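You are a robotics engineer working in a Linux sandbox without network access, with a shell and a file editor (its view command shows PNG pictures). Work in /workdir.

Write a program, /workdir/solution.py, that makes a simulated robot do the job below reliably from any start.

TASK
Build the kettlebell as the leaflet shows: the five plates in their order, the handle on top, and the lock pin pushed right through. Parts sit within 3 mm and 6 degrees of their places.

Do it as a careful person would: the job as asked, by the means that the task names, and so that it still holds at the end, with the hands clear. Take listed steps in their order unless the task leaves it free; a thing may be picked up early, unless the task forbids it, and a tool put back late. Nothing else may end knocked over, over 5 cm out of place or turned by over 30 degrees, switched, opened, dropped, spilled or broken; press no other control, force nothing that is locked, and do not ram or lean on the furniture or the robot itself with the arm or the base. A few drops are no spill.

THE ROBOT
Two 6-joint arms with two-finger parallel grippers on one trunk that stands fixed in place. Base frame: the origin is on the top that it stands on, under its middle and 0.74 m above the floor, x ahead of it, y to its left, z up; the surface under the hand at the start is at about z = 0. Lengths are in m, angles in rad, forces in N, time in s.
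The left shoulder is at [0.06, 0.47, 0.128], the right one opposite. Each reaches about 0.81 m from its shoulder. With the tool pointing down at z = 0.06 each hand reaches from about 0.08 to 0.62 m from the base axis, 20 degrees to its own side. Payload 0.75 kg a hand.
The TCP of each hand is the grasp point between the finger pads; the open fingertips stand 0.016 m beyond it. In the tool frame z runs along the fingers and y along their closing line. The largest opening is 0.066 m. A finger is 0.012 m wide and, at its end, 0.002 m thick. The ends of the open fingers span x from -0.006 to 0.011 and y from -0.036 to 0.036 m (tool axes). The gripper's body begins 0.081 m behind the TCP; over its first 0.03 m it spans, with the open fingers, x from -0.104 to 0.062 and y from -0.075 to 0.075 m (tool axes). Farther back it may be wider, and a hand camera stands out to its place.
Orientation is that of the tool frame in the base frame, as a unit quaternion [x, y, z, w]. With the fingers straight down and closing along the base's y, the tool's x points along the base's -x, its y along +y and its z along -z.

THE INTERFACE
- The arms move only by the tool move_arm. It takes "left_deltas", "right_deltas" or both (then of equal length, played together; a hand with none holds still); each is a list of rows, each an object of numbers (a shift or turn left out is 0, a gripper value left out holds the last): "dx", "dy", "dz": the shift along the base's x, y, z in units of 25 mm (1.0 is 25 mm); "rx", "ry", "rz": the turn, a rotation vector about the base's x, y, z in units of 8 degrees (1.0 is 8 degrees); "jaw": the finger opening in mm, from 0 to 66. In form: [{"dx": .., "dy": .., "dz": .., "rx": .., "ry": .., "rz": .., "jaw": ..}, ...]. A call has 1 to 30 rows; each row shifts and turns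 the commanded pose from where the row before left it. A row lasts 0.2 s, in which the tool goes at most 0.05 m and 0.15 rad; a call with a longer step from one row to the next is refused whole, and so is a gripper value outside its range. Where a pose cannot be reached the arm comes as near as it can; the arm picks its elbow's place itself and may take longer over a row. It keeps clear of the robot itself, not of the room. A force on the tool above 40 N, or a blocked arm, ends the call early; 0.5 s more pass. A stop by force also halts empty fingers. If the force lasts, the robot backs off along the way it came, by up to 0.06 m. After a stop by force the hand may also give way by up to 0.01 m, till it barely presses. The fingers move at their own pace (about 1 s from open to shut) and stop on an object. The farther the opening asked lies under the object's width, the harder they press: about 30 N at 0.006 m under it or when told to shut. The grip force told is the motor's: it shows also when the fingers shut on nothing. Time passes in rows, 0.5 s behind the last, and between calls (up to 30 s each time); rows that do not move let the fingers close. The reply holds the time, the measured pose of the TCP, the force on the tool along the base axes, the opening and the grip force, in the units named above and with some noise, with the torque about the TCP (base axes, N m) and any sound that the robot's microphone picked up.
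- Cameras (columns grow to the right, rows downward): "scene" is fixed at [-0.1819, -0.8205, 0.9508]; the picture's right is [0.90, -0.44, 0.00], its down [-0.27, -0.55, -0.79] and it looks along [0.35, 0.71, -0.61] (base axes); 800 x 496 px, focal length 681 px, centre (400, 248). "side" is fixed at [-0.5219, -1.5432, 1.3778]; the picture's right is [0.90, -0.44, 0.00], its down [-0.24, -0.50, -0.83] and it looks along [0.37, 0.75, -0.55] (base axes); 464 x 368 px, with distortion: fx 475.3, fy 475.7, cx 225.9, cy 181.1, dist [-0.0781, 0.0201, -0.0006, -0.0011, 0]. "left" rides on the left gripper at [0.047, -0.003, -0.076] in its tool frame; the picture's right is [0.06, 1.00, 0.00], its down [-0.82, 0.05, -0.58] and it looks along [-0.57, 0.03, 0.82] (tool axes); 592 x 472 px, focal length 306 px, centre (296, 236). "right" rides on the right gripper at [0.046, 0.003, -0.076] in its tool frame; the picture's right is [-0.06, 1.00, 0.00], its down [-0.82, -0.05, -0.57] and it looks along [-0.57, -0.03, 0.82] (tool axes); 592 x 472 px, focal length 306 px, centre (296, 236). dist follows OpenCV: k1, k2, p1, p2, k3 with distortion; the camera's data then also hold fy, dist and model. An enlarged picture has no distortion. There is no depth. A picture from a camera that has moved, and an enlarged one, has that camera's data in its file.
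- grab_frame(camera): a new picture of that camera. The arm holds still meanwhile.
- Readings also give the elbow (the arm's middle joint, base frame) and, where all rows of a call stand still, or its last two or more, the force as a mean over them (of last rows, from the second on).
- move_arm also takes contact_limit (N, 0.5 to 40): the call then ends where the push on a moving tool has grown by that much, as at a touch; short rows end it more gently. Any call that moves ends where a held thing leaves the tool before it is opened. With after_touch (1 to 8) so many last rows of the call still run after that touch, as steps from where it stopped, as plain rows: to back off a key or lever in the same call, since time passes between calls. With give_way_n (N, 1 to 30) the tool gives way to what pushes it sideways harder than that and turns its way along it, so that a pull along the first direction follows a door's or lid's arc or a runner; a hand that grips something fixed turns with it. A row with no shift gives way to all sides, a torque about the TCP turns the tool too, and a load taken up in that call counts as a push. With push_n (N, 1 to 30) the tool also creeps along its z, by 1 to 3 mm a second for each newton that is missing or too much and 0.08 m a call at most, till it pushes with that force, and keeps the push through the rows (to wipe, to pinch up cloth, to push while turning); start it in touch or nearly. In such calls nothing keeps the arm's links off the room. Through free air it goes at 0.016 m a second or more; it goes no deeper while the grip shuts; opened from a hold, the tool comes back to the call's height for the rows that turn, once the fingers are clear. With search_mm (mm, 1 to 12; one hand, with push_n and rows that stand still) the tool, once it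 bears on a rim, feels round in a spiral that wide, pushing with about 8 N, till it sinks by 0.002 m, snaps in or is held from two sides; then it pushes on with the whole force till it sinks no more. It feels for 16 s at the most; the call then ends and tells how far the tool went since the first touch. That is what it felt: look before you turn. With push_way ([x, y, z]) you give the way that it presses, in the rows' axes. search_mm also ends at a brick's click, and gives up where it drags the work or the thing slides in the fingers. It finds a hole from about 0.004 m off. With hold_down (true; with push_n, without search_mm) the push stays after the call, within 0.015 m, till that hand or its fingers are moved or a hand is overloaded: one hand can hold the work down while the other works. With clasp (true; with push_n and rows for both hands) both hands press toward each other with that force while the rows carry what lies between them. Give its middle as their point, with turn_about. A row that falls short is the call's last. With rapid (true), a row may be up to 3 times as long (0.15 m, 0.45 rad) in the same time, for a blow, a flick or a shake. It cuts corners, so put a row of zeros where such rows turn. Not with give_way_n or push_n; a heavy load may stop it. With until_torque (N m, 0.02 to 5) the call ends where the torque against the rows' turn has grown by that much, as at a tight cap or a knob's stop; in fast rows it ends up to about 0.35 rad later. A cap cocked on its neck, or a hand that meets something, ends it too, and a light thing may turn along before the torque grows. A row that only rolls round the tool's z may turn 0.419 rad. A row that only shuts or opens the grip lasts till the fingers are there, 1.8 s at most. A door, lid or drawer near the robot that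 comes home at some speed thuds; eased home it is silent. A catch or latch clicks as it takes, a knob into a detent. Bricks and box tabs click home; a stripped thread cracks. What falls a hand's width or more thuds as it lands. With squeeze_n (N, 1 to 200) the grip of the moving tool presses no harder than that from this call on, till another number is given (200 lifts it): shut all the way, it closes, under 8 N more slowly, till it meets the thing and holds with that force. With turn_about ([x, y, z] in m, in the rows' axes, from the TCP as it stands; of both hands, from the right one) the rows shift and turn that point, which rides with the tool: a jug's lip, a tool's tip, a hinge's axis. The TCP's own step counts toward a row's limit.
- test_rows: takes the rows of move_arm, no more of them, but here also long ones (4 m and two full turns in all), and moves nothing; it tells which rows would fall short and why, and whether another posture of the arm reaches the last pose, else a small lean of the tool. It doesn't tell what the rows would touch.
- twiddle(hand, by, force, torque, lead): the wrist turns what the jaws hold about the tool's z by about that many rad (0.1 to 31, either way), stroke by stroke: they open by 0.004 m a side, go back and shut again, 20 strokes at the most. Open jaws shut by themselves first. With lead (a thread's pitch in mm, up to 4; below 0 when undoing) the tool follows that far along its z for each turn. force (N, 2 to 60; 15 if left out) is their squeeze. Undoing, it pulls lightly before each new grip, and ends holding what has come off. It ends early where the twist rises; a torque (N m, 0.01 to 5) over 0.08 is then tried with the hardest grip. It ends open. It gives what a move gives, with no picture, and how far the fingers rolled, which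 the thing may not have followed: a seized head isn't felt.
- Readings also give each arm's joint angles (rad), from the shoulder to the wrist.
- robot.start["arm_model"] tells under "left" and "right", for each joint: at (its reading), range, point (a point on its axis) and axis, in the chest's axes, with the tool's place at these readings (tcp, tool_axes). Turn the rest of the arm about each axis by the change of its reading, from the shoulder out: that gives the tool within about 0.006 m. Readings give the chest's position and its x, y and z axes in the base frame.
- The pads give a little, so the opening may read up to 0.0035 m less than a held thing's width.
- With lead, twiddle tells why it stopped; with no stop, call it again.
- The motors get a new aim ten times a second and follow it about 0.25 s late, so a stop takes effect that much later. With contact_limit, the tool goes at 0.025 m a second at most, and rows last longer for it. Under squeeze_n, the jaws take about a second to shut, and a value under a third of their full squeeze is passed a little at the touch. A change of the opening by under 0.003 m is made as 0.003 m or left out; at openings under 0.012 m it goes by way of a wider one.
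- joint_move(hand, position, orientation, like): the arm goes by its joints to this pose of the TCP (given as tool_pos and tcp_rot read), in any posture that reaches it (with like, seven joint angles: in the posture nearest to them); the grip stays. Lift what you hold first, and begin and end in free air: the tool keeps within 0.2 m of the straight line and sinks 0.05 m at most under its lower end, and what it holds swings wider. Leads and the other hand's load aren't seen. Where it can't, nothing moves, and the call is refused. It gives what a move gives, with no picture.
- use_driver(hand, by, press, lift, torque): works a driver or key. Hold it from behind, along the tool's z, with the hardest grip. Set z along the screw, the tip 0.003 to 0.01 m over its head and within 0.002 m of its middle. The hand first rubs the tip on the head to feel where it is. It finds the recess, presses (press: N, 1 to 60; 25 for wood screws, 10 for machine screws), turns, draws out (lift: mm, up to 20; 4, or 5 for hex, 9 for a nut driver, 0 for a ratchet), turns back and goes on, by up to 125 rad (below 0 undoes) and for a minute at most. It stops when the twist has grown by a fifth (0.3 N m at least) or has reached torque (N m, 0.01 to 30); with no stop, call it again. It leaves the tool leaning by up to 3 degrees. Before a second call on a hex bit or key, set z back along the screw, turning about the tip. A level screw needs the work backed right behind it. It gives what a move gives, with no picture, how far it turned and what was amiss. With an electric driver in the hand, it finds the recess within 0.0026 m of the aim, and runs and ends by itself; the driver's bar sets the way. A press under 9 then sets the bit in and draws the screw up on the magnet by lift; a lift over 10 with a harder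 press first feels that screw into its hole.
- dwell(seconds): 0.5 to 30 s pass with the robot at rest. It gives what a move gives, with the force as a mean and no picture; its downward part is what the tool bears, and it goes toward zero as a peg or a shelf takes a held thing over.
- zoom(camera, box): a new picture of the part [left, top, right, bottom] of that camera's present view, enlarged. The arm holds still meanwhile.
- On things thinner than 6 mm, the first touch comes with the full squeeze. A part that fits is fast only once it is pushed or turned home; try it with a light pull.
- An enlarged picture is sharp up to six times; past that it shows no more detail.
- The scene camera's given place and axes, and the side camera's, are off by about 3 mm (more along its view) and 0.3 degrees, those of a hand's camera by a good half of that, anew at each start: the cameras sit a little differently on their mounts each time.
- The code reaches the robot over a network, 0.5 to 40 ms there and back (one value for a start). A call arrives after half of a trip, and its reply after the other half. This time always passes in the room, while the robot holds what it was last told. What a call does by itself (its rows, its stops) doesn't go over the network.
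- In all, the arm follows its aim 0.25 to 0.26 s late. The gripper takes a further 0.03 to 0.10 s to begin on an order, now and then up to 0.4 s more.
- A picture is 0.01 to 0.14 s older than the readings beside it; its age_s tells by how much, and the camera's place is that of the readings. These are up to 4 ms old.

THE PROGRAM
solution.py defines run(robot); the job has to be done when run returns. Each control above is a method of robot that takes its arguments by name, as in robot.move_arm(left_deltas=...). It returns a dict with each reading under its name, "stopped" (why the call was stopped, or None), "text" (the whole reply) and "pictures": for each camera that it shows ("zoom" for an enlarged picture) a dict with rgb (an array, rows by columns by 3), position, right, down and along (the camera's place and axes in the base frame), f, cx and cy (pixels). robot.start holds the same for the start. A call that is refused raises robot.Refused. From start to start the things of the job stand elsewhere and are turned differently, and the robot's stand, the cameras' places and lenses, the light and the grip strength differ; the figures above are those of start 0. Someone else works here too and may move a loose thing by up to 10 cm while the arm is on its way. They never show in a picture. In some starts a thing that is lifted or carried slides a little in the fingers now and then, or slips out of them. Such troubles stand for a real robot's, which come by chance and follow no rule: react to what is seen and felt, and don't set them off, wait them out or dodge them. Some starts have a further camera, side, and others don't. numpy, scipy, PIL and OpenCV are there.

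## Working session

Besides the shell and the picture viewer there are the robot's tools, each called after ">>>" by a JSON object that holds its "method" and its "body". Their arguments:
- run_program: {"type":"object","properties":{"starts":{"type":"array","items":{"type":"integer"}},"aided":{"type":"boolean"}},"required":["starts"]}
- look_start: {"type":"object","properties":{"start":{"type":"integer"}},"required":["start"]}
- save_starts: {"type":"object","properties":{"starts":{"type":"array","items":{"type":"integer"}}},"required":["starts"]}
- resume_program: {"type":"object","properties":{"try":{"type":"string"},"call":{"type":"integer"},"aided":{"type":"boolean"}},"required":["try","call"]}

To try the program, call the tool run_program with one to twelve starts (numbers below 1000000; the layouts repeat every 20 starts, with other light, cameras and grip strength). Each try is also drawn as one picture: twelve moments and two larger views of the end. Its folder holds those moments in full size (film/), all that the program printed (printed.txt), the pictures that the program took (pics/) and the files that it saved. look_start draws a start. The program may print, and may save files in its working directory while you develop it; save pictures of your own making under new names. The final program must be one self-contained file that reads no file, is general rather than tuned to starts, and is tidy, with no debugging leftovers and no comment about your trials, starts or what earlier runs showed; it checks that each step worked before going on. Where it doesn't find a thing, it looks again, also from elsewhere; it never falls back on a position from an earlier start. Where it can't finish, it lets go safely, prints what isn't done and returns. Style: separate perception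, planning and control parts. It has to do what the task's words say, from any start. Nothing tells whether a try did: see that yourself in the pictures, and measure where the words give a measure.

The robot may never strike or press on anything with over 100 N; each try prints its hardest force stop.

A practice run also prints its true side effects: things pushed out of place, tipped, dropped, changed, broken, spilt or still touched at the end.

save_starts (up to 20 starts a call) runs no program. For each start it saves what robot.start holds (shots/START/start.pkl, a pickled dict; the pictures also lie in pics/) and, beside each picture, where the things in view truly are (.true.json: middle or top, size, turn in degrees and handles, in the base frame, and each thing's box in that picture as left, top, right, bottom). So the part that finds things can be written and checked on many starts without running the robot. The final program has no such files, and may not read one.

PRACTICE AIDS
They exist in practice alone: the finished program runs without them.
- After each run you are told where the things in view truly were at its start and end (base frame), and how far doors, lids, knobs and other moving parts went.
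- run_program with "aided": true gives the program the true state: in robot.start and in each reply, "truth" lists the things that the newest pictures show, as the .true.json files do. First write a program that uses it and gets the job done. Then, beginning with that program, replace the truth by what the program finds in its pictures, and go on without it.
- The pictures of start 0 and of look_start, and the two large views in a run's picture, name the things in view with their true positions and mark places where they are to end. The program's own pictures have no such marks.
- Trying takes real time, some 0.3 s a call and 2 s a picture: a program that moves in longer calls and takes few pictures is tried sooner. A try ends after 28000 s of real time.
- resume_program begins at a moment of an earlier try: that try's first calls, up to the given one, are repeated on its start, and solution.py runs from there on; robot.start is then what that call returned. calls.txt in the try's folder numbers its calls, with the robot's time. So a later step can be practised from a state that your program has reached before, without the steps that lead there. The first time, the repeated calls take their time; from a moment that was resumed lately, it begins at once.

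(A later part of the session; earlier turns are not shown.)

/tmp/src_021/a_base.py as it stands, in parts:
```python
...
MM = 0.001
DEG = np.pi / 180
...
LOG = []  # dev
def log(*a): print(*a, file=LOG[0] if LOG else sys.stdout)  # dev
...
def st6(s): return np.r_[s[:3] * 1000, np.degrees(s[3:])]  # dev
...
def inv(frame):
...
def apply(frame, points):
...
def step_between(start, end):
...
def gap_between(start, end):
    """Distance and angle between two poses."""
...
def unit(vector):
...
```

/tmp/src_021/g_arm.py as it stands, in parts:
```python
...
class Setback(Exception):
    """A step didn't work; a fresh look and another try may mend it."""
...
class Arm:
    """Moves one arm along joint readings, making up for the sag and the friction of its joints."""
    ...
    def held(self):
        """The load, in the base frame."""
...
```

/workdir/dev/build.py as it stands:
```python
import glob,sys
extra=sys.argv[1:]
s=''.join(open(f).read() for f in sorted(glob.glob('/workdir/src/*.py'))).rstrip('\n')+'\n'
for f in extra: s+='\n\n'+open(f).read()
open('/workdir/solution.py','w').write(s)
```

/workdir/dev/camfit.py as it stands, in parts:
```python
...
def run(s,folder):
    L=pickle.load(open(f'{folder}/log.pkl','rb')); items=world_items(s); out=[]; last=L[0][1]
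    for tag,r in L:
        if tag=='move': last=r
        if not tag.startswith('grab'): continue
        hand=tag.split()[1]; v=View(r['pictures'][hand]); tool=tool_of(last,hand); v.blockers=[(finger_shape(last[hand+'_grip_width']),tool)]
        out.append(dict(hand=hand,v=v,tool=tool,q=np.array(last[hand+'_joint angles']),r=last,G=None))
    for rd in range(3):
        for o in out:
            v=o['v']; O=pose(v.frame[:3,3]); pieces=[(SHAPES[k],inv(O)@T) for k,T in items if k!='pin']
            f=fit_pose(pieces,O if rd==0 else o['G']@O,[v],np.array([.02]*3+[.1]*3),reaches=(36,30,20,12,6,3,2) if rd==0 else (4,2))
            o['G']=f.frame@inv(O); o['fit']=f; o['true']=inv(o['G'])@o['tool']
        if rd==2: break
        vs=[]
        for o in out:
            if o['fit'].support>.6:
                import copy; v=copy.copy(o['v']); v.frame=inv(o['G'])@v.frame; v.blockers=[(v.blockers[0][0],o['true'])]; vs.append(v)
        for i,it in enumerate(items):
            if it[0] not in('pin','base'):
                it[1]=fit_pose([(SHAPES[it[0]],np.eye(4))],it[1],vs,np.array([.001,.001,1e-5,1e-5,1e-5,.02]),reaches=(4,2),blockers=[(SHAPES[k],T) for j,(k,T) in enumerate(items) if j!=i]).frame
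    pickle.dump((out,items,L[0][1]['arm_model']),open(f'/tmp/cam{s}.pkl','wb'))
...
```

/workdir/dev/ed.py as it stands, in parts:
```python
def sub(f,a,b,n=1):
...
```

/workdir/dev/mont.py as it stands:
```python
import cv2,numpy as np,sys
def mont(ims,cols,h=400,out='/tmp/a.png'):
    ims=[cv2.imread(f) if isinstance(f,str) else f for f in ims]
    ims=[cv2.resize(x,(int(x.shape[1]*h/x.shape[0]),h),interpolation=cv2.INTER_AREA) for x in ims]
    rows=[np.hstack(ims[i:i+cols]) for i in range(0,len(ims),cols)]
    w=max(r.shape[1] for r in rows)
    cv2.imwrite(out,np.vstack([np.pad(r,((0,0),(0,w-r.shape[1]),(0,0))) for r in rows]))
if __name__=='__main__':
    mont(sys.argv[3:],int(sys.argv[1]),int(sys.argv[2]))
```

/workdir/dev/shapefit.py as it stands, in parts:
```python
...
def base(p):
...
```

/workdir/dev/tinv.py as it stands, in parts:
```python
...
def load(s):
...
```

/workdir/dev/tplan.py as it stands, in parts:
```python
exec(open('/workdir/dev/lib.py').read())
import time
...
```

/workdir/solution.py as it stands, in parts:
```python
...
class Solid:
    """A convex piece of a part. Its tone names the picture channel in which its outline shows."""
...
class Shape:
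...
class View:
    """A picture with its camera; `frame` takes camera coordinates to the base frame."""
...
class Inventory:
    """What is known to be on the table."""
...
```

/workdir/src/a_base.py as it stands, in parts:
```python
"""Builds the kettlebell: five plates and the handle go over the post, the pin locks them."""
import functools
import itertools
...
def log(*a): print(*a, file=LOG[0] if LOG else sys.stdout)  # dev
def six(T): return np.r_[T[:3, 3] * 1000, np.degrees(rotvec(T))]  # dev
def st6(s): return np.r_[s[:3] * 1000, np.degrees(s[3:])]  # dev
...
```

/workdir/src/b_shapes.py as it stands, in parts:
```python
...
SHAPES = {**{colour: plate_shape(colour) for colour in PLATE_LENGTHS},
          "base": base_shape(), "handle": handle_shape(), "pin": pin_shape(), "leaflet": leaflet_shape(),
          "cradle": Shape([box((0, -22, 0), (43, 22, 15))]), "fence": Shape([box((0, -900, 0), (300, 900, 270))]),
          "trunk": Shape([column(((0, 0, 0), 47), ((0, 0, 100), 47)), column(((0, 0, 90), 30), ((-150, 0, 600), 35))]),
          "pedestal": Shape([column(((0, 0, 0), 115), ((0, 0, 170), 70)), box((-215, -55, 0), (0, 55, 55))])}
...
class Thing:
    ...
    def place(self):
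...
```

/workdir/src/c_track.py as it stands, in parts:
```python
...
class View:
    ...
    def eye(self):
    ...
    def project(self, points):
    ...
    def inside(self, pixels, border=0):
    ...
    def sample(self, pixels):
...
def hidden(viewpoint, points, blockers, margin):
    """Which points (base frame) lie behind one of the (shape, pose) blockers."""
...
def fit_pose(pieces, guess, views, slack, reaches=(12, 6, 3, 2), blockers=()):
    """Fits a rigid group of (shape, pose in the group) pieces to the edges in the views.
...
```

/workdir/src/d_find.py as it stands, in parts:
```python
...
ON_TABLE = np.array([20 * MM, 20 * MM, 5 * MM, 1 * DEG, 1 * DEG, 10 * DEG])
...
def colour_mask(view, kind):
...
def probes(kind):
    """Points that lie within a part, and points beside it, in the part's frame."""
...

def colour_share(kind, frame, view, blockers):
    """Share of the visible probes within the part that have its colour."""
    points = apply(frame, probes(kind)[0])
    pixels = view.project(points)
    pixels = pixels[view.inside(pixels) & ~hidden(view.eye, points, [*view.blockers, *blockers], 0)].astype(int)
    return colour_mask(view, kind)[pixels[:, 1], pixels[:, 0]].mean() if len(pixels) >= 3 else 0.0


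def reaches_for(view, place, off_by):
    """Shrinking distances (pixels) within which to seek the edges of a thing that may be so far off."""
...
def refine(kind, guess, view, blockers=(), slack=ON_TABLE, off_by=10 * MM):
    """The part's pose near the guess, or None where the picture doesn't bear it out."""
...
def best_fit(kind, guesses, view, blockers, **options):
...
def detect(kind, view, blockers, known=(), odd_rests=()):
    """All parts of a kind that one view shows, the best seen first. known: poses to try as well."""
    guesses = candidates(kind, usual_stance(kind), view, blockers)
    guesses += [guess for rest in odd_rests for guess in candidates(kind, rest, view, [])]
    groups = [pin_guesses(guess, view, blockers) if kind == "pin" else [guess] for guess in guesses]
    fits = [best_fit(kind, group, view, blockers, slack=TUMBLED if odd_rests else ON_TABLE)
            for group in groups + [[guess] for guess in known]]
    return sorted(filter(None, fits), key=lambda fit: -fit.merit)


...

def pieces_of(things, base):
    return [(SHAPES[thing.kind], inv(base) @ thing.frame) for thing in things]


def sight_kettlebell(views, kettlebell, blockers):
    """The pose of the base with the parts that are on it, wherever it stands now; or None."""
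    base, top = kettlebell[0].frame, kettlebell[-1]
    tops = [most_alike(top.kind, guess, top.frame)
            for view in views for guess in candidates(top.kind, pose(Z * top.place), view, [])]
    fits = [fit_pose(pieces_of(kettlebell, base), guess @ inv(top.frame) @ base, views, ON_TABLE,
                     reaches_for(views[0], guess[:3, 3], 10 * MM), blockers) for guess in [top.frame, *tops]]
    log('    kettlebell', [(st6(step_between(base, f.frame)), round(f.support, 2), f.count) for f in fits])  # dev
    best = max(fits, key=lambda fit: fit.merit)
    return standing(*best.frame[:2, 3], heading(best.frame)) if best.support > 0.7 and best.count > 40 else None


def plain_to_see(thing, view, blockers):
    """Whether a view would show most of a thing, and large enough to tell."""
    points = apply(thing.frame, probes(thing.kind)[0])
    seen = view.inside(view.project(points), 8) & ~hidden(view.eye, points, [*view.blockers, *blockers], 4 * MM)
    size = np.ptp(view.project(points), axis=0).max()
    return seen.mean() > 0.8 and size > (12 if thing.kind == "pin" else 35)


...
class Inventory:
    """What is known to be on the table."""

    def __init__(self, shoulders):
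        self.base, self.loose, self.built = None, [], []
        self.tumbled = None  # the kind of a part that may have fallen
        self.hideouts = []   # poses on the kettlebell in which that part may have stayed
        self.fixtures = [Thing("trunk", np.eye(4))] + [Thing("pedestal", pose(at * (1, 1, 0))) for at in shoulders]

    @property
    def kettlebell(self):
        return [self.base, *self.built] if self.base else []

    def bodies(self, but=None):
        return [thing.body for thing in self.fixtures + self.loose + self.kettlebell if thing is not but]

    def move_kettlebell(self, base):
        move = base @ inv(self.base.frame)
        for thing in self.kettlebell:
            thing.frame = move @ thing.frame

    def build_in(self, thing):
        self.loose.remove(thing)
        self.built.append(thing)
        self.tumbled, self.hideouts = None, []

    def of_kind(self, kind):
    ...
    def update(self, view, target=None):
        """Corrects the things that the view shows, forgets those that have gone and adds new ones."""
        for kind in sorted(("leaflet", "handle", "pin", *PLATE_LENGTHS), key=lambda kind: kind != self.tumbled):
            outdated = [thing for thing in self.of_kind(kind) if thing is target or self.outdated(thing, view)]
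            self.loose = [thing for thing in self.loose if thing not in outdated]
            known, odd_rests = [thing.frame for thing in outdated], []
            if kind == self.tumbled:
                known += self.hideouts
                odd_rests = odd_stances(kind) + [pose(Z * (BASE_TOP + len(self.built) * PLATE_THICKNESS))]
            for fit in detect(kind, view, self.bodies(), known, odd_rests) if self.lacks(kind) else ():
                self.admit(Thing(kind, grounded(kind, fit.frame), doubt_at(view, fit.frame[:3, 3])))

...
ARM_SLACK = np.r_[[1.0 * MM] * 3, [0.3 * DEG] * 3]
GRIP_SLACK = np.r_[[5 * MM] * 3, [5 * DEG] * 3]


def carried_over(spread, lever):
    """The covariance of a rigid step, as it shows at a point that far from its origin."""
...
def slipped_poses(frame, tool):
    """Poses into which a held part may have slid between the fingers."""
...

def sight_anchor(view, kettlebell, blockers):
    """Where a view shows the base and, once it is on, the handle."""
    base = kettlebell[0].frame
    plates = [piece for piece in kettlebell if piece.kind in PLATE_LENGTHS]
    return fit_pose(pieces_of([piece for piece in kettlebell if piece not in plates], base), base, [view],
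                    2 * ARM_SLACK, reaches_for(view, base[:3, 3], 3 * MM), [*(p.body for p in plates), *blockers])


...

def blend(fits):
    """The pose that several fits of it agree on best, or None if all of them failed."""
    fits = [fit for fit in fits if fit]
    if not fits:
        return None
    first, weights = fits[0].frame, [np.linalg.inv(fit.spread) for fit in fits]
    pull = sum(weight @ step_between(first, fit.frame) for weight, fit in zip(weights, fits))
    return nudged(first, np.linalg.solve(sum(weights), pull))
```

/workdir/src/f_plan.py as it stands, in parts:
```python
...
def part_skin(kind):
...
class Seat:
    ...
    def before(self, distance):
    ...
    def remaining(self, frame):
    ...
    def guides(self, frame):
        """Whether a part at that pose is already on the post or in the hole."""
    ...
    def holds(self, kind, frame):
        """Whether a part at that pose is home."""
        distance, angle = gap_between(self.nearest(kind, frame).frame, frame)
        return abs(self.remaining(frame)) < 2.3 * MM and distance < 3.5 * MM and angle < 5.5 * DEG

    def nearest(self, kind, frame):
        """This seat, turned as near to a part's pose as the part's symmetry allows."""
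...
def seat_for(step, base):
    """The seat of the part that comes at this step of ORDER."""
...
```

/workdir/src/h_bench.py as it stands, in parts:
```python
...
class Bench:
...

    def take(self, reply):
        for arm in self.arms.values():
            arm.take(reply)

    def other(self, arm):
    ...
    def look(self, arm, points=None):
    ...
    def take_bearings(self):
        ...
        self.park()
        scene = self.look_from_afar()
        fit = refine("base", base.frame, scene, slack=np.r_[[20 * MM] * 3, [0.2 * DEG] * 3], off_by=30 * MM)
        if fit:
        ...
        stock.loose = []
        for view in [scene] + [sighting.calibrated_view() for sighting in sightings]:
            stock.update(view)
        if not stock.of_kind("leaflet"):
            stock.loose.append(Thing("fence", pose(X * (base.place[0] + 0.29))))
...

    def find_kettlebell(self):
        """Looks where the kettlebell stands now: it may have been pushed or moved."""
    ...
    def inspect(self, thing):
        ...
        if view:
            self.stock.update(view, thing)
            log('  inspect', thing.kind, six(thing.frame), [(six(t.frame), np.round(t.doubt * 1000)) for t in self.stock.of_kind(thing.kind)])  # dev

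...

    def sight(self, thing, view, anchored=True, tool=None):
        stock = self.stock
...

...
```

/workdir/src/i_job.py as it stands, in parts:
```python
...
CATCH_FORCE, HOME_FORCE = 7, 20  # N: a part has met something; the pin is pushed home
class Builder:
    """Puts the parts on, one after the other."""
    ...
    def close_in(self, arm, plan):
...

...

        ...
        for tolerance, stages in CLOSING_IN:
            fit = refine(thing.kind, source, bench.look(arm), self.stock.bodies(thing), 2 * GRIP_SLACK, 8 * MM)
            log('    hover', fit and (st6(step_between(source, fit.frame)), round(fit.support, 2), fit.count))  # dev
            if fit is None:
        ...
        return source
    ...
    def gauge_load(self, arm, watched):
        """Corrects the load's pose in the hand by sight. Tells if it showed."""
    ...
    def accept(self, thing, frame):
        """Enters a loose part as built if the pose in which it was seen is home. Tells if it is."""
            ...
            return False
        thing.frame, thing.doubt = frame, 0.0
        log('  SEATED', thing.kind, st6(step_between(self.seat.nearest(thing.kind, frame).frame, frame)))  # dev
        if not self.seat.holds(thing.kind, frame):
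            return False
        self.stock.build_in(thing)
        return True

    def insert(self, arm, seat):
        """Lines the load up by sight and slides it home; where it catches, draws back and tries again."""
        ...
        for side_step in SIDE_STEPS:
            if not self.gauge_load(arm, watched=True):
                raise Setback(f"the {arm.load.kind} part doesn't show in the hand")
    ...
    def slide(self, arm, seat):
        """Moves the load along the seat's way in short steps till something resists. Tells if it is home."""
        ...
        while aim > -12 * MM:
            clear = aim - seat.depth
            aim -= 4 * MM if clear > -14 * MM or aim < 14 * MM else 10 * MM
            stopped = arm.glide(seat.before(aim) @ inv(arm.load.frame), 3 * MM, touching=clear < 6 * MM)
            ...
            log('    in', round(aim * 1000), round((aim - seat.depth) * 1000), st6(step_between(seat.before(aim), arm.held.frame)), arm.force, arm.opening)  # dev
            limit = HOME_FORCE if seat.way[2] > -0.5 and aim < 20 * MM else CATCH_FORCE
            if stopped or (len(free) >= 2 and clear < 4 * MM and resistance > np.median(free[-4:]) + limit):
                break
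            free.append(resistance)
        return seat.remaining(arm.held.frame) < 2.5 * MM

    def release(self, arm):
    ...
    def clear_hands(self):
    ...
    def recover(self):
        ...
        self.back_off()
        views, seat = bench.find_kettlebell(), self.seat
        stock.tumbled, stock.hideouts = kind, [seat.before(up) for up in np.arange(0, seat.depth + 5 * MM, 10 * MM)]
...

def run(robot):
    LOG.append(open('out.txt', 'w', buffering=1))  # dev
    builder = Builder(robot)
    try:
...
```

View /tmp/a.png

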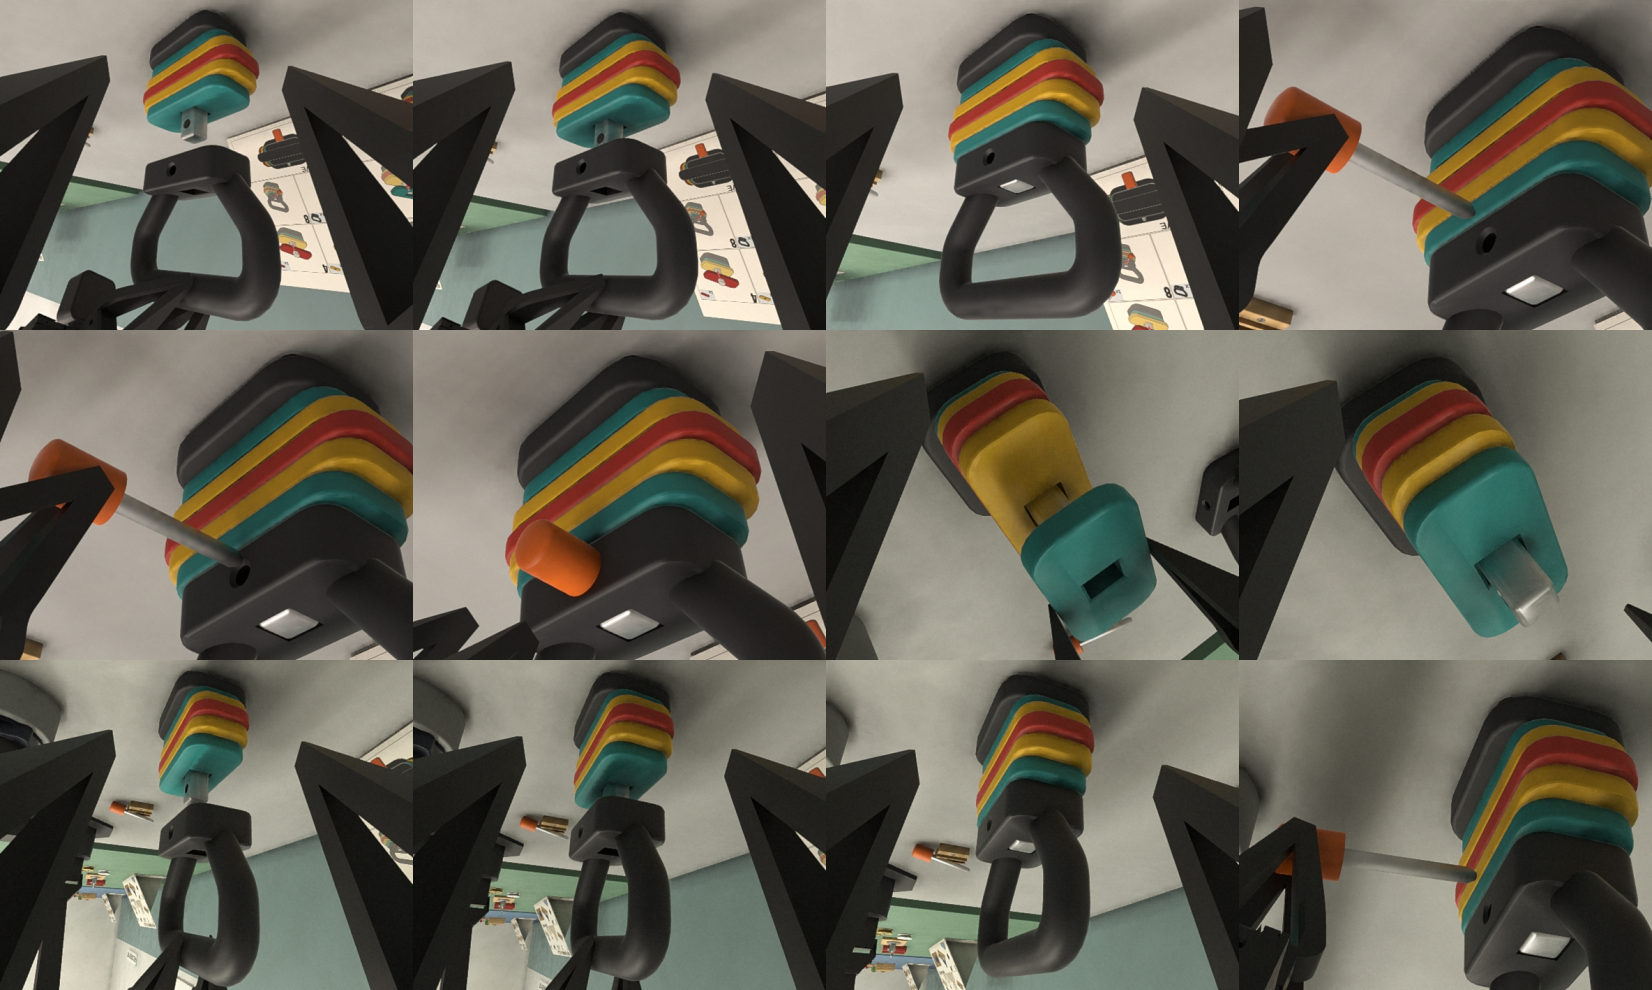

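```bash
cd /workdir && cat > /tmp/e.py <<'EOF'
import sys; sys.path.insert(0,'/workdir/dev')
from ed import sub
sub('a_base.py','''def six(T)''','''def dump(tag, *a):  # dev
    import pickle  # dev
    for v in a:  # dev
        if isinstance(v, View): v.rgb, v.hsv = v.rgb.astype(np.uint8), None  # dev
    if LOG: LOG.append(0); pickle.dump(a, open('%s_%03d.pkl' % (tag, len(LOG)), 'wb'))  # dev
    for v in a:  # dev
        if isinstance(v, View): v.rgb = v.rgb.astype(np.float32)  # dev
def six(T)''')
sub('d_find.py','''def colour_share(kind, frame, view, blockers):
    """Share of the visible probes within the part that have its colour."""
    points = apply(frame, probes(kind)[0])
    pixels = view.project(points)
    pixels = pixels[view.inside(pixels) & ~hidden(view.eye, points, [*view.blockers, *blockers], 0)].astype(int)
    return colour_mask(view, kind)[pixels[:, 1], pixels[:, 0]].mean() if len(pixels) >= 3 else 0.0
''','''def visible_probes(kind, frame, view, blockers, margin=0.0):
    """The pixels of those probes within a part that a view shows."""
    points = apply(frame, probes(kind)[0])
    pixels = view.project(points)
    return pixels[view.inside(pixels, 4) & ~hidden(view.eye, points, [*view.blockers, *blockers], margin)].astype(int)


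def colour_share(kind, frame, view, blockers):
    """Share of the visible probes within the part that have its colour; 1 where too few show to tell."""
    pixels = visible_probes(kind, frame, view, blockers)
    return colour_mask(view, kind)[pixels[:, 1], pixels[:, 0]].mean() if len(pixels) >= 3 else 1.0
''')
sub('d_find.py','''    return sorted(filter(None, fits), key=lambda fit: -fit.merit)''','''    fits = [fit for fit in fits if fit and len(visible_probes(kind, fit.frame, view, blockers)) >= 3]
    return sorted(fits, key=lambda fit: -fit.merit)''')
sub('d_find.py','''    points = apply(thing.frame, probes(thing.kind)[0])
    seen = view.inside(view.project(points), 8) & ~hidden(view.eye, points, [*view.blockers, *blockers], 4 * MM)
    size = np.ptp(view.project(points), axis=0).max()
    return seen.mean() > 0.8 and size > (12 if thing.kind == "pin" else 35)
''','''    pixels = visible_probes(thing.kind, thing.frame, view, blockers, 4 * MM)
    return (len(pixels) > 0.8 * len(probes(thing.kind)[0])
            and np.ptp(pixels, axis=0).max() > (12 if thing.kind == "pin" else 35))
''')
sub('d_find.py','''def pieces_of(things, base):
    return [(SHAPES[thing.kind], inv(base) @ thing.frame) for thing in things]


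''','')
sub('d_find.py','''    fits = [fit_pose(pieces_of(kettlebell, base), guess @ inv(top.frame) @ base, views, ON_TABLE,
                     reaches_for(views[0], guess[:3, 3], 10 * MM), blockers) for guess in [top.frame, *tops]]
''','''    pieces = [(SHAPES[thing.kind], inv(base) @ thing.frame) for thing in kettlebell]
    fits = [fit_pose(pieces, guess @ inv(top.frame) @ base, views, ON_TABLE,
                     reaches_for(views[0], guess[:3, 3], 10 * MM), blockers) for guess in [top.frame, *tops]]
''')
sub('d_find.py','best.support > 0.7 and best.count > 40 else None','best.support > 0.5 and best.count > 40 else None')
sub('d_find.py','''    log('    kettlebell', [(st6(step_between(base, f.frame)), round(f.support, 2), f.count) for f in fits])  # dev
''','''    log('    kettlebell', len(views), [(st6(step_between(base, f.frame)), round(f.support, 2), f.count) for f in sorted(fits, key=lambda f: -f.merit)[:3]])  # dev
''')
sub('d_find.py','''        self.hideouts = []   # poses on the kettlebell in which that part may have stayed
''','')
sub('d_find.py','''    def build_in(self, thing):
        self.loose.remove(thing)
        self.built.append(thing)
        self.tumbled, self.hideouts = None, []
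''','''    @property
    def anchor(self):
        """The piece of the kettlebell by which the next part is lined up."""
        return next((thing for thing in self.built if thing.kind == "handle"), self.base)

    def build_in(self, thing, frame):
        self.loose.remove(thing)
        self.built.append(Thing(thing.kind, frame))
        self.tumbled = None
''')
sub('d_find.py','''                known += self.hideouts
''','')
s=open('/workdir/src/d_find.py').read()
a=s.index('def sight_anchor('); b=s.index('def blend(')
s=s[:a]+'''def sight_anchor(anchor, view, blockers):
    """Where a view shows a piece of the kettlebell whose pose is known: that tells the camera's error."""
    return fit_pose([(SHAPES[anchor.kind], np.eye(4))], anchor.frame, [view], 2 * ARM_SLACK,
                    reaches_for(view, anchor.place, 3 * MM), blockers)


def realigned(view, anchor, fit, place):
    """The view with its camera's error taken out, and the covariance of what is left of it at some place."""
    if fit.support < 0.8 or fit.count < 60:
        return view, np.diag(ARM_SLACK ** 2)
    view, move, ray = copy.copy(view), anchor.frame @ inv(fit.frame), unit(place - view.eye)
    view.frame, view.blockers = move @ view.frame, [(shape, move @ frame) for shape, frame in view.blockers]
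    spread = carried_over(fit.spread, place - anchor.place)
    spread[:3, :3] += np.outer(ray, ray) * (0.8 * MM) ** 2
    return view, spread


def sight_part(kind, guess, slack, view, blockers, tool):
    """A part's pose near the guess, or None. tool: the pose of a hand in which it may have slid."""
    fit = refine(kind, guess, view, blockers, slack, 4 * MM)
    if (fit is None or fit.support < 0.85) and tool is not None:
        guesses = slipped_poses(guess, tool) + ([fit.frame] if fit else [])
        fit = best_fit(kind, guesses, view, blockers, slack=slack, off_by=6 * MM)
    return fit


'''+s[b:]
s=s.replace('''GRIP_SLACK = np.r_[[5 * MM] * 3, [5 * DEG] * 3]
''','''GRIP_SLACK = np.r_[[5 * MM] * 3, [5 * DEG] * 3]
SHAPE_ERROR = np.r_[[0.15 * MM] * 3, [0.1 * DEG] * 3]
''')
open('/workdir/src/d_find.py','w').write(s)
sub('a_base.py','import functools','import copy\nimport functools')
s=open('/workdir/src/h_bench.py').read()
a=s.index('    def sight(self')
s=s[:a]+'''    def expect(self, thing, slack):
        """Where to seek a part, and the slack of that pose: in its hole the pin can only slide."""
        seat = self.seat
        if thing.kind == "pin" and seat.guides(thing.frame):
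            on_axis = seat.nearest("pin", thing.frame).before(seat.remaining(thing.frame))
            return on_axis, np.r_[0.7 * MM + 5 * MM * np.abs(seat.way), [0.5 * DEG] * 3]
        return thing.frame, slack

    def sight(self, thing, view, anchored=True, tool=None):
        """A part's pose as one view shows it, or None; if anchored, against the kettlebell in that view."""
        stock, spread = self.stock, np.diag(ARM_SLACK ** 2)
        others = [other for other in stock.kettlebell + stock.loose if other is not thing]
        dump('sight', thing, view, stock.kettlebell, others, anchored, tool, self.expect(thing, GRIP_SLACK))  # dev
        if anchored:
            fit = sight_anchor(stock.anchor, view, [t.body for t in (thing, *others) if t is not stock.anchor])
            log('      anchor %.2f %d' % (fit.support, fit.count), st6(step_between(stock.anchor.frame, fit.frame)))  # dev
            if fit.total > 120 and fit.support < 0.35:
                raise Setback("the kettlebell isn't where it was")
            view, spread = realigned(view, stock.anchor, fit, thing.place)
        fit = sight_part(thing.kind, *self.expect(thing, GRIP_SLACK), view, [other.body for other in others], tool)
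        if fit:
            fit.spread = fit.spread + spread + np.diag(SHAPE_ERROR ** 2)
        log('      sight', thing.kind, fit and '%.2f %d %s sd %s' % (fit.support, fit.count, st6(step_between(thing.frame, fit.frame)), st6(np.sqrt(np.diag(fit.spread)))))  # dev
        return fit

    def gauge(self, thing, arm, watched=True):
        """The pose of a part in or just before a hand, from its own camera and the watching one; or None."""
        tool = arm.tool if arm.load else None
        fits = [self.sight(thing, self.look(arm), watched, tool)]
        if watched:
            thing.frame = fits[0].frame if fits[0] else thing.frame
            points = np.vstack([apply(t.frame, part_skin(t.kind)) for t in (thing, self.stock.anchor)])
            fits.append(self.sight(thing, self.look(self.other(arm), points), True, tool))
        return blend(fits)

    def seek_on_way(self, kind, views):
        """Enters and gives a part that the views show somewhere on the post or in the hole, if there is one."""
        seat, stock = self.seat, self.stock
        stock.loose = [thing for thing in stock.loose if not seat.guides(thing.frame)]
        trials = [[self.sight(Thing(kind, seat.before(up)), view) for view in views]
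                  for up in np.arange(0, seat.depth, 6 * MM)]
        frame = blend(max(trials, key=lambda fits: sum(fit.merit for fit in fits if fit)))
        if frame is None:
            return None
        stock.loose.append(Thing(kind, frame))
        return stock.loose[-1]
'''
s=s.replace('''    def take(self, reply):''','''    @property
    def seat(self):
        """The seat of the next part."""
        return seat_for(len(self.stock.built), self.stock.base.frame)

    def take(self, reply):''')
open('/workdir/src/h_bench.py','w').write(s)
sub('f_plan.py','''        distance, angle = gap_between(self.nearest(kind, frame).frame, frame)
        return abs(self.remaining(frame)) < 2.3 * MM and distance < 3.5 * MM and angle < 5.5 * DEG
''','''        angle = gap_between(self.nearest(kind, frame).frame, frame)[1]
        return self.guides(frame) and -4 * MM < self.remaining(frame) < 2.3 * MM and angle < 5.5 * DEG
''')
sub('i_job.py','''    @property
    def seat(self):
        return seat_for(len(self.stock.built), self.stock.base.frame)
''','''    @property
    def seat(self):
        return self.bench.seat
''')
sub('i_job.py','''            fit = refine(thing.kind, source, bench.look(arm), self.stock.bodies(thing), 2 * GRIP_SLACK, 8 * MM)
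''','''            guess, slack = bench.expect(Thing(thing.kind, source), 2 * GRIP_SLACK)
            view = bench.look(arm)  # dev
            dump('hover', thing.kind, guess, view, self.stock.bodies(thing), slack)  # dev
            fit = refine(thing.kind, guess, view, self.stock.bodies(thing), slack, 8 * MM)
''')
sub('i_job.py','''        thing.frame, thing.doubt = frame, 0.0
        log('  SEATED', thing.kind, st6(step_between(self.seat.nearest(thing.kind, frame).frame, frame)))  # dev
        if not self.seat.holds(thing.kind, frame):
            return False
        self.stock.build_in(thing)
        return True
''','''        log('  SEATED', thing.kind, st6(step_between(self.seat.nearest(thing.kind, frame).frame, frame)))  # dev
        if not self.seat.holds(thing.kind, frame):
            return False
        self.stock.build_in(thing, self.seat.nearest(thing.kind, frame).frame)
        return True
''')
sub('i_job.py','''            if not self.gauge_load(arm, watched=True):''','''            if not (seat.guides(arm.held.frame) or self.gauge_load(arm, watched=True)):''')
sub('i_job.py','''            clear = aim - seat.depth
''','''            clear, before = aim - seat.depth, seat.remaining(arm.held.frame)
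''')
sub('i_job.py','''            limit = HOME_FORCE if seat.way[2] > -0.5 and aim < 20 * MM else CATCH_FORCE
            if stopped or (len(free) >= 2 and clear < 4 * MM and resistance > np.median(free[-4:]) + limit):
                break
''','''            limit = HOME_FORCE if seat.way[2] > -0.5 and aim < 20 * MM else CATCH_FORCE
            caught = len(free) >= 2 and clear < 4 * MM and resistance > np.median(free[-4:]) + limit
            rests = aim < -6 * MM and before - 0.7 * MM < seat.remaining(arm.held.frame) < 0.7 * MM
            if stopped or caught or rests:
                break
''')
s=open('/workdir/src/i_job.py').read()
a=s.index('        views, seat = bench.find_kettlebell()'); b=s.index('\n\ndef run(')
s=s[:a]+'''        views, stock.tumbled = bench.find_kettlebell(), kind
        if any(arm.load for arm in bench.arms.values()):
            return self.clear_hands()
        thing = bench.seek_on_way(kind, views)
        if thing:
            return self.accept(thing, thing.frame)
        for view in views:
            dump('update', view, stock)  # dev
            stock.update(view)
        log('  recover', six(stock.base.frame), [(six(t.frame), np.round(t.doubt * 1000)) for t in stock.of_kind(kind)])  # dev
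'''+s[b:]
open('/workdir/src/i_job.py','w').write(s)
sub('h_bench.py','''            stock.update(view)
            log('  sweep\'''','''            dump('update', view, stock)  # dev
            stock.update(view)
            log('  sweep\'''')
sub('h_bench.py','''            self.stock.update(view, thing)''','''            dump('inspect', view, self.stock, thing)  # dev
            self.stock.update(view, thing)''')
EOF
python3 /tmp/e.py; python3 dev/build.py; python3 -c "import solution"; grep -n "hideouts\|pieces_of" src/*.py; grep -n "def update" -A14 src/d_find.py
```

```text
260:    def update(self, view, target=None):
261-        """Corrects the things that the view shows, forgets those that have gone and adds new ones."""
262-        for kind in sorted(("leaflet", "handle", "pin", *PLATE_LENGTHS), key=lambda kind: kind != self.tumbled):
263-            outdated = [thing for thing in self.of_kind(kind) if thing is target or self.outdated(thing, view)]
264-            self.loose = [thing for thing in self.loose if thing not in outdated]
265-            known, odd_rests = [thing.frame for thing in outdated], []
266-            if kind == self.tumbled:
267-                odd_rests = odd_stances(kind) + [pose(Z * (BASE_TOP + len(self.built) * PLATE_THICKNESS))]
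268-            for fit in detect(kind, view, self.bodies(), known, odd_rests) if self.lacks(kind) else ():
269-                self.admit(Thing(kind, grounded(kind, fit.frame), doubt_at(view, fit.frame[:3, 3])))
270-
271-    def admit(self, thing):
272-        known = self.of_kind(thing.kind)
273-        if self.lacks(thing.kind) and all(np.linalg.norm(thing.place - other.place) > 0.04 for other in known):
274-            self.loose.append(thing)
```

```bash
cd /workdir && grep -B4 -A7 "slipped" runs/023_start7/out.txt | cut -c1-230; cat > dev/drops.py <<'EOF'
import random
_send, _run = Arm.send, run
PLAN = {}


def send(self, rows, **options):
    if self.load is not None and "jaw" not in rows[0]:
        b = PLAN["builder"]
        step = len(b.stock.built)
        mode = PLAN.get(step)
        held = self.held
        seat = b.seat
        travelling = len(rows) > 8
        over = np.linalg.norm(np.cross(held.place - seat.frame[:3, 3], seat.way)) < 0.01
        depth = seat.depth - seat.remaining(held.frame)
        k = None
        if mode == "travel" and travelling:
            k = RNG.randrange(len(rows) // 3, len(rows))
        elif mode == "above" and over and not travelling and depth > -RNG.uniform(0, 0.025):
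            k = 0
        elif mode == "on" and over and depth > RNG.uniform(0.002, 0.6 * seat.depth):
            k = 0
        if k is not None:
            PLAN.pop(step)
            if k:
                _send(self, rows[:k], **options)
            log("FORCED DROP", mode, held.kind, six(self.held.frame))
            print("FORCED DROP", mode, held.kind)
            _send(self, [{"jaw": float(min(66, self.opening / MM + 14))}])
            _send(self, [{"jaw": 0.0}])
            if self.opening > 0.01:
                log("   caught again")
            return "slipped"
    return _send(self, rows, **options)


Arm.send = send
_init = Builder.__init__


def init(self, robot):
    global RNG
    _init(self, robot)
    RNG = random.Random(int(np.asarray(robot.start["pictures"]["scene"]["rgb"]).sum()))
    PLAN["builder"] = self
    for step in DROP_STEPS():
        PLAN[step] = RNG.choice(DROP_MODES)


Builder.__init__ = init
DROP_MODES = ["travel", "travel", "above", "on"]


def DROP_STEPS():
    return RNG.sample(range(5), 2) + [5, 6]
EOF
python3 dev/build.py
```

```text
    gauge [ 0.   0.7 -6.3  0.7  1.7 -0.2]
    STOP left 415.7 stopped in row 18 (left hand): the held thing left the tool; the commanded pose is now the measured one [ 0.1  0.9 -1.3] 0.0
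    TEXT ['heard: thud']
      at [63.8  9.7 89.2 -1.9 79.9  3.1] to [ 71.2  10.   89.1  -0.9  78.6 -21. ] n 26 [array([-10.8,   2.5,  13. ,  -0.6, -18.1,  34.4]), array([-10.9,   2. ,  12.1,  -0.6, -16.8,  34.4]), array([-11. ,   0.8,   9.8,  -0.6, -13.3
SETBACK: the yellow part slipped out of the left hand.
    kettlebell [(array([-0.5,  0.2,  0.3,  0. , -0.2,  0.6]), 0.95, 106), (array([-186.2, -230.6,   -2.2,    0.5,   -0. ,    3.2]), 0.38, 48), (array([-0.6,  0.2,  0.4, -0.1, -0.2,  0.6]), 0.95, 106), (array([-39.2,  24.8,  -0.7, 
    kettlebell [(array([-0.1,  0.3,  0.5,  0.1,  0. , -0.4]), 0.97, 305), (array([-0.1,  0.3,  0.5,  0. ,  0. , -0.4]), 0.97, 303), (array([14.7, 40.7,  6.9, -0.8,  0.2, 38.4]), 0.21, 50), (array([-41.2,  15.9,  -1.1,  -0.4,  -0.1
  recover [196.2  80.4   0.    0.    0.   90.2] [(array([ 212.1, -118.8,    0.2,    0.2,    0.1,  104.6]), np.float64(7.0)), (array([269.6, 142.8,   0.9,   0.2,  -1. , 103.8]), np.float64(9.0))]
  inspect yellow [269.6 142.8   0.9   0.2  -1.  103.8] [(array([ 212.1, -118.8,    0.2,    0.2,    0.1,  104.6]), np.float64(7.0)), (array([268.6, 137.9,   1.7,   2.3,   1.3, 103.3]), np.float64(5.0))]
  plan left 0.55 source [268.6 137.9   1.7  -1.2   2.2 -76.6] grasp [ -2.8   0.   20.2   0.  164.    0. ] seat [196.2  80.4  35.    0.    0.  -89.8] pull None
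    hover (array([ 0.2,  0.5, -0.5,  0.2, -2.2, -0.2]), 0.99, 144)
    down 45 [ 0.8  0.2 -0.1 -0.2  0.3 -0.1] [0.4 0.2 3.4]
--
    gauge [ 0.   0.1 -0.2  0.  -0.1 -0. ]
    in 68 0 [-0.5  0.8 -1.  -0.  -0.1  0.1] [ 0.  -1.9 -2.8] 0.0558
    STOP left 636.3 stopped in row 2 (left hand): the held thing left the tool; the commanded pose is now the measured one [-0.6  0.8  0. ] 0.0
      at [ 72.3  11.2  92.6  -0.3  75.4 -20.1] to [ 71.6  11.6  92.4  -2.   75.2 -20.4] n 2 [array([-0.5,  0.6, -0.8, -2.1,  0.3,  0.3]), array([-0.6,  0.8, -0.3, -2. , -0.3,  0. ])]
SETBACK: the red part slipped out of the left hand.
    kettlebell [(array([-1.1,  0.5,  0.9,  0. , -0.2,  1.2]), 0.75, 91), (array([ -11.4, -171.2,   -0.6,   -0.6,    0.6,   17.2]), 0.3, 39), (array([   7.3, -203.8,   -0.4,    0.1,    0.7,  -74.6]), 0.11, 13), (array([-54. ,   4.3
    kettlebell [(array([ 0.9, -0.7, -0.2, -0.5, -0.1, -0.8]), 0.75, 229), (array([  16.6, -149.4,    0.8,   -0.6,    0.9,   12.8]), 0.16, 45), (array([  10.4, -115.4,    1.3,   -0.3,    0.3,   10.5]), 0.17, 47), (array([  15.9, -2
  recover [196.2  80.4   0.    0.    0.   90.2] [(array([195.2,  77.7,  48. ,   1.7,  -1.9,  90.6]), np.float64(7.0))]
      sight red anchor 0.98 47 [ 0.2 -0.4 -0.3  0.1 -0.1  0.1] part 0.93 51 [ 0.4  1.7 -0.3 -1.8  1.   0.2] sd [1.1 2.3 2.1 0.7 2.2 0.5]
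      sight red anchor 0.97 76 [-0.7 -0.   0.  -0.1  0.   0.3] part 0.95 84 [-0. -0.  0.  0.  0. -0.] sd [1.  1.5 1.4 0.6 1.6 0.4]
  SEATED red [-0.8 -1.8 -0.1  1.4  0.1  0.6]
STEP 3 yellow
--
    hover (array([-0.1, -0.6,  0.6, -0.2, -0.1,  0. ]), 0.99, 81)
    grip 0.0238 [-4.5 -2.4  0. ]
    STOP right 883.3 stopped in row 5 (right hand): the held thing left the tool; the commanded pose is now the measured one [-2.2 -0.6 -1.9] 0.0
      at [ 34.2   4.1 105.3  26.4  52.3 -59.6] to [ 34.1   4.4 104.7  26.2  52.7 -59.3] n 5 [array([-0.3,  3. ,  4.9,  4. , -7.8, -6.1]), array([-0.2, -0.7,  3.1,  2.4, -4.6, -3.9]), array([-0.2, -1.9,  1.1,  1.1, -1.7, -1.9])]
SETBACK: the handle part slipped out of the right hand.
    kettlebell [(array([-1.1,  1.2,  0.9,  0.1,  0.3,  0.8]), 0.92, 149), (array([-1.2,  1.2,  1.1,  0. ,  0.2,  0.8]), 0.92, 149), (array([-37. ,   2.1,   0.9,  -0.4,   0.3,   0.8]), 0.25, 40), (array([-37.3,  40. ,   0.8,  -0.2,
    kettlebell [(array([ 0.5, -0.3,  0.8,  0. ,  0.4, -1. ]), 0.77, 315), (array([ 0.5, -0.3,  0.8,  0. ,  0.4, -1. ]), 0.77, 317), (array([-12.9,  32.9,  -2.7,   0.2,  -0.1,  73.8]), 0.15, 52), (array([ 0.5, -0.3,  0.8,  0. ,  0.
  recover [196.2  80.4   0.    0.    0.   90.2] [(array([ 378.6, -169.9,    0.5,    0.5,   -0.2,   79.4]), np.float64(19.0))]
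  inspect handle [ 378.6 -169.9    0.5    0.5   -0.2   79.4] [(array([ 376.2, -167.2,    1.1,    1.6,   -0.4, -100.3]), np.float64(4.0))]
  plan right 0.58 source [ 376.2 -167.2    1.1   -0.4   -1.5   79.7] grasp [ -2.5   0.  109.3   0.  150.    0. ] seat [196.2  80.4  87.    0.    0.   90.2] pull None
    hover (array([ 0.9, -0. , -3.3, -0.4,  1.4, -0.2]), 0.99, 72)
    down 45 [-1.9 -3.9 -5.1 -0.1  0.9 -0.5] [-5.3 -3.4 -1. ]
```

>>> {"method": "run_program", "body": {"starts": [7,0,12]}}

```text
start 7: the program crashed; ended at 269 s after 59 calls; force stops 0; side effects: none; picture: runs/024_start7/film.png
truly, at the start (base frame, m): teal weight plate middle [0.057, 0.202, 0.007], turned 96.0 degrees; yellow weight plate middle [0.21, -0.118, 0.007], turned 104.0 degrees; red weight plate middle [0.283, 0.36, 0.007], turned 159.0 degrees; yellow weight plate middle [0.257, 0.21, 0.007], turned -14.0 degrees; teal weight plate middle [0.021, -0.165, 0.007], turned 87.0 degrees; kettlebell handle middle [0.38, -0.166, 0.06], turned -101.0 degrees; lock pin middle [0.182, -0.25, 0.021], turned -90.0 degrees; kettlebell base middle [0.196, 0.08, 0.058], turned -90.0 degrees; leaflet middle [0.51, 0.22, 0.133], turned -80.0 degrees
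truly, at the end (base frame, m): teal weight plate middle [0.057, 0.202, 0.007], turned 96.0 degrees; yellow weight plate middle [0.21, -0.118, 0.007], turned 104.0 degrees; red weight plate middle [0.283, 0.36, 0.007], turned 159.0 degrees; yellow weight plate middle [0.257, 0.21, 0.007], turned -14.0 degrees; teal weight plate middle [0.021, -0.165, 0.007], turned 87.0 degrees; kettlebell handle middle [0.38, -0.166, 0.06], turned -101.0 degrees; lock pin middle [0.182, -0.25, 0.021], turned -90.0 degrees; kettlebell base middle [0.196, 0.08, 0.058], turned -90.0 degrees; leaflet middle [0.51, 0.22, 0.133], turned -80.0 degrees
Traceback (most recent call last):
  File "solution.py", line 2047, in run
    builder.build()
    ~~~~~~~~~~~~~^^
  File "solution.py", line 1816, in build
    self.persist(functools.partial(self.add_part, step), self.recover)
    ~~~~~~~~~~~~^^^^^^^^^^^^^^^^^^^^^^^^^^^^^^^^^^^^^^^^^^^^^^^^^^^^^^
  File "solution.py", line 1824, in persist
    return action()
  File "solution.py", line 1834, in add_part
    self.carry_out(self.plan(self.bench.find(self.kind, self.last_seen)))
    ~~~~~~~~~~~~~~^^^^^^^^^^^^^^^^^^^^^^^^^^^^^^^^^^^^^^^^^^^^^^^^^^^^^^^
  File "solution.py", line 1856, in carry_out
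    source = self.close_in(arm, plan)
  File "solution.py", line 1887, in close_in
    dump('hover', thing.kind, guess, view, self.stock.bodies(thing), slack)  # dev
    ~~~~^^^^^^^^^^^^^^^^^^^^^^^^^^^^^^^^^^^^^^^^^^^^^^^^^^^^^^^^^^^^^^^^^^^
  File "solution.py", line 25, in dump
    if LOG: LOG.append(0); pickle.dump(a, open('%s_%03d.pkl' % (tag, len(LOG)), 'wb'))  # dev
                           ~~~~~~~~~~~^^^^^^^^^^^^^^^^^^^^^^^^^^^^^^^^^^^^^^^^^^^^^^^^
_pickle.PicklingError: Can't pickle <class '<run_path>.View'>: import of module '<run_path>' failed

start 0: the program crashed; ended at 261 s after 56 calls; force stops 0; side effects: none; picture: runs/024_start0/film.png
truly, at the start (base frame, m): teal weight plate middle [0.207, 0.142, 0.007], turned -44.0 degrees; yellow weight plate middle [0.327, -0.07, 0.007], turned -118.0 degrees; red weight plate middle [0.49, 0.383, 0.007], turned -165.0 degrees; yellow weight plate middle [0.229, 0.35, 0.007], turned 178.0 degrees; teal weight plate middle [0.165, 0.0, 0.007], turned 24.0 degrees; kettlebell handle middle [0.477, -0.054, 0.06], turned -100.0 degrees; lock pin middle [0.332, -0.2, 0.021], turned -90.0 degrees; kettlebell base middle [0.346, 0.13, 0.058], turned -90.0 degrees; leaflet middle [0.694, 0.149, 0.133], turned -89.0 degrees
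truly, at the end (base frame, m): teal weight plate middle [0.207, 0.142, 0.007], turned -44.0 degrees; yellow weight plate middle [0.327, -0.07, 0.007], turned -118.0 degrees; red weight plate middle [0.49, 0.383, 0.007], turned -165.0 degrees; yellow weight plate middle [0.229, 0.35, 0.007], turned 178.0 degrees; teal weight plate middle [0.165, 0.0, 0.007], turned 24.0 degrees; kettlebell handle middle [0.477, -0.054, 0.06], turned -100.0 degrees; lock pin middle [0.332, -0.2, 0.021], turned -90.0 degrees; kettlebell base middle [0.346, 0.13, 0.058], turned -90.0 degrees
Traceback (most recent call last):
  File "solution.py", line 2047, in run
    builder.build()
    ~~~~~~~~~~~~~^^
  File "solution.py", line 1816, in build
    self.persist(functools.partial(self.add_part, step), self.recover)
    ~~~~~~~~~~~~^^^^^^^^^^^^^^^^^^^^^^^^^^^^^^^^^^^^^^^^^^^^^^^^^^^^^^
  File "solution.py", line 1824, in persist
    return action()
  File "solution.py", line 1834, in add_part
    self.carry_out(self.plan(self.bench.find(self.kind, self.last_seen)))
    ~~~~~~~~~~~~~~^^^^^^^^^^^^^^^^^^^^^^^^^^^^^^^^^^^^^^^^^^^^^^^^^^^^^^^
  File "solution.py", line 1856, in carry_out
    source = self.close_in(arm, plan)
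  File "solution.py", line 1887, in close_in
    dump('hover', thing.kind, guess, view, self.stock.bodies(thing), slack)  # dev
    ~~~~^^^^^^^^^^^^^^^^^^^^^^^^^^^^^^^^^^^^^^^^^^^^^^^^^^^^^^^^^^^^^^^^^^^
  File "solution.py", line 25, in dump
    if LOG: LOG.append(0); pickle.dump(a, open('%s_%03d.pkl' % (tag, len(LOG)), 'wb'))  # dev
                           ~~~~~~~~~~~^^^^^^^^^^^^^^^^^^^^^^^^^^^^^^^^^^^^^^^^^^^^^^^^
_pickle.PicklingError: Can't pickle <class '<run_path>.View'>: import of module '<run_path>' failed

start 12: the program crashed; ended at 237 s after 53 calls; force stops 0; side effects: none; picture: runs/024_start12/film.png
truly, at the start (base frame, m): teal weight plate middle [0.259, 0.311, 0.007], turned 72.0 degrees; yellow weight plate middle [0.363, -0.017, 0.007], turned -102.0 degrees; red weight plate middle [0.488, 0.354, 0.007], turned 31.0 degrees; yellow weight plate middle [0.361, 0.418, 0.007], turned -96.0 degrees; teal weight plate middle [0.167, 0.054, 0.007], turned -13.0 degrees; kettlebell handle middle [0.533, 0.022, 0.06], turned 105.0 degrees; lock pin middle [0.332, -0.2, 0.021], turned -90.0 degrees; kettlebell base middle [0.346, 0.13, 0.058], turned -90.0 degrees
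truly, at the end (base frame, m): teal weight plate middle [0.259, 0.311, 0.007], turned 72.0 degrees; yellow weight plate middle [0.363, -0.017, 0.007], turned -102.0 degrees; red weight plate middle [0.488, 0.354, 0.007], turned 31.0 degrees; yellow weight plate middle [0.361, 0.418, 0.007], turned -96.0 degrees; teal weight plate middle [0.167, 0.054, 0.007], turned -13.0 degrees; kettlebell handle middle [0.533, 0.022, 0.06], turned 105.0 degrees; lock pin middle [0.332, -0.2, 0.021], turned -90.0 degrees; kettlebell base middle [0.346, 0.13, 0.058], turned -90.0 degrees
Traceback (most recent call last):
  File "solution.py", line 2047, in run
    builder.build()
    ~~~~~~~~~~~~~^^
  File "solution.py", line 1816, in build
    self.persist(functools.partial(self.add_part, step), self.recover)
    ~~~~~~~~~~~~^^^^^^^^^^^^^^^^^^^^^^^^^^^^^^^^^^^^^^^^^^^^^^^^^^^^^^
  File "solution.py", line 1824, in persist
    return action()
  File "solution.py", line 1834, in add_part
    self.carry_out(self.plan(self.bench.find(self.kind, self.last_seen)))
    ~~~~~~~~~~~~~~^^^^^^^^^^^^^^^^^^^^^^^^^^^^^^^^^^^^^^^^^^^^^^^^^^^^^^^
  File "solution.py", line 1856, in carry_out
    source = self.close_in(arm, plan)
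  File "solution.py", line 1887, in close_in
    dump('hover', thing.kind, guess, view, self.stock.bodies(thing), slack)  # dev
    ~~~~^^^^^^^^^^^^^^^^^^^^^^^^^^^^^^^^^^^^^^^^^^^^^^^^^^^^^^^^^^^^^^^^^^^
  File "solution.py", line 25, in dump
    if LOG: LOG.append(0); pickle.dump(a, open('%s_%03d.pkl' % (tag, len(LOG)), 'wb'))  # dev
                           ~~~~~~~~~~~^^^^^^^^^^^^^^^^^^^^^^^^^^^^^^^^^^^^^^^^^^^^^^^^
_pickle.PicklingError: Can't pickle <class '<run_path>.View'>: import of module '<run_path>' failed
```

```bash
cd /workdir && python3 - <<'EOF'
s=open('src/a_base.py').read()
a=s.index('def dump('); b=s.index('def six(')
open('src/a_base.py','w').write(s[:a]+'def dump(*a): pass  # dev\n'+s[b:])
EOF
cat > dev/dump.py <<'EOF'
def plain(o):
    if isinstance(o, Thing): return {"_": "Thing", "kind": o.kind, "frame": o.frame, "doubt": o.doubt, "id": id(o)}
    if isinstance(o, View):
        return {"_": "View", "frame": o.frame, "f": o.f, "centre": o.centre, "blockers": plain(o.blockers),
                "png": cv2.imencode(".png", o.rgb.astype(np.uint8))[1]}
    if isinstance(o, Shape):
        return {"_": "Shape", "name": next((k for k, v in SHAPES.items() if v is o), None), "solids": [s.vertices for s in o.solids]}
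    if isinstance(o, Inventory): return {"_": "Inventory", **{k: plain(v) for k, v in vars(o).items()}}
    if isinstance(o, (list, tuple)): return [plain(x) for x in o]
    return o


def dump(tag, *a):
    import pickle
    LOG.append(0)
    log("   dump %s_%03d" % (tag, len(LOG)))
    pickle.dump(plain(a), open("%s_%03d.pkl" % (tag, len(LOG)), "wb"))
EOF
cat >> dev/lib.py <<'EOF'
def unplain(o,memo):
    if isinstance(o,list): return [unplain(x,memo) for x in o]
    if isinstance(o,dict) and '_' in o:
        if o['_']=='Thing': return memo.setdefault(o['id'],Thing(o['kind'],o['frame'],o['doubt']))
        if o['_']=='Shape': return SHAPES[o['name']] if o['name'] else Shape([Solid(v) for v in o['solids']])
        if o['_']=='View':
            F=o['frame']; v=View(dict(right=F[:3,0],down=F[:3,1],along=F[:3,2],position=F[:3,3],f=o['f'],cx=o['centre'][0],cy=o['centre'][1],rgb=cv2.imdecode(o['png'],1)))
            v.blockers=[tuple(b) for b in unplain(o['blockers'],memo)]; return v
        if o['_']=='Inventory':
            I=Inventory([])
            for k,v in o.items(): setattr(I,k,unplain(v,memo))
            return I
    return o
def undump(f): return unplain(pickle.load(open(f,'rb')),{})
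EOF
python3 dev/build.py dev/dump.py; python3 - <<'EOF'
import runpy,pickle,numpy as np
m=runpy.run_path('/workdir/solution.py'); st=pickle.load(open('/workdir/shots/0/start.pkl','rb'))
v=m['View'](st['pictures']['left']); v.blockers=[(m['PALM'],np.eye(4))]
I=m['Inventory']([np.zeros(3)])
print(len(pickle.dumps(m['plain']((v,I,'a',None,(np.eye(4),np.zeros(6)))))))
EOF
df -h /workdir | tail -1; du -sh runs
```

```text
354515
/dev/vda        252G  3.2G   79G   4% /
1.3G	runs
```

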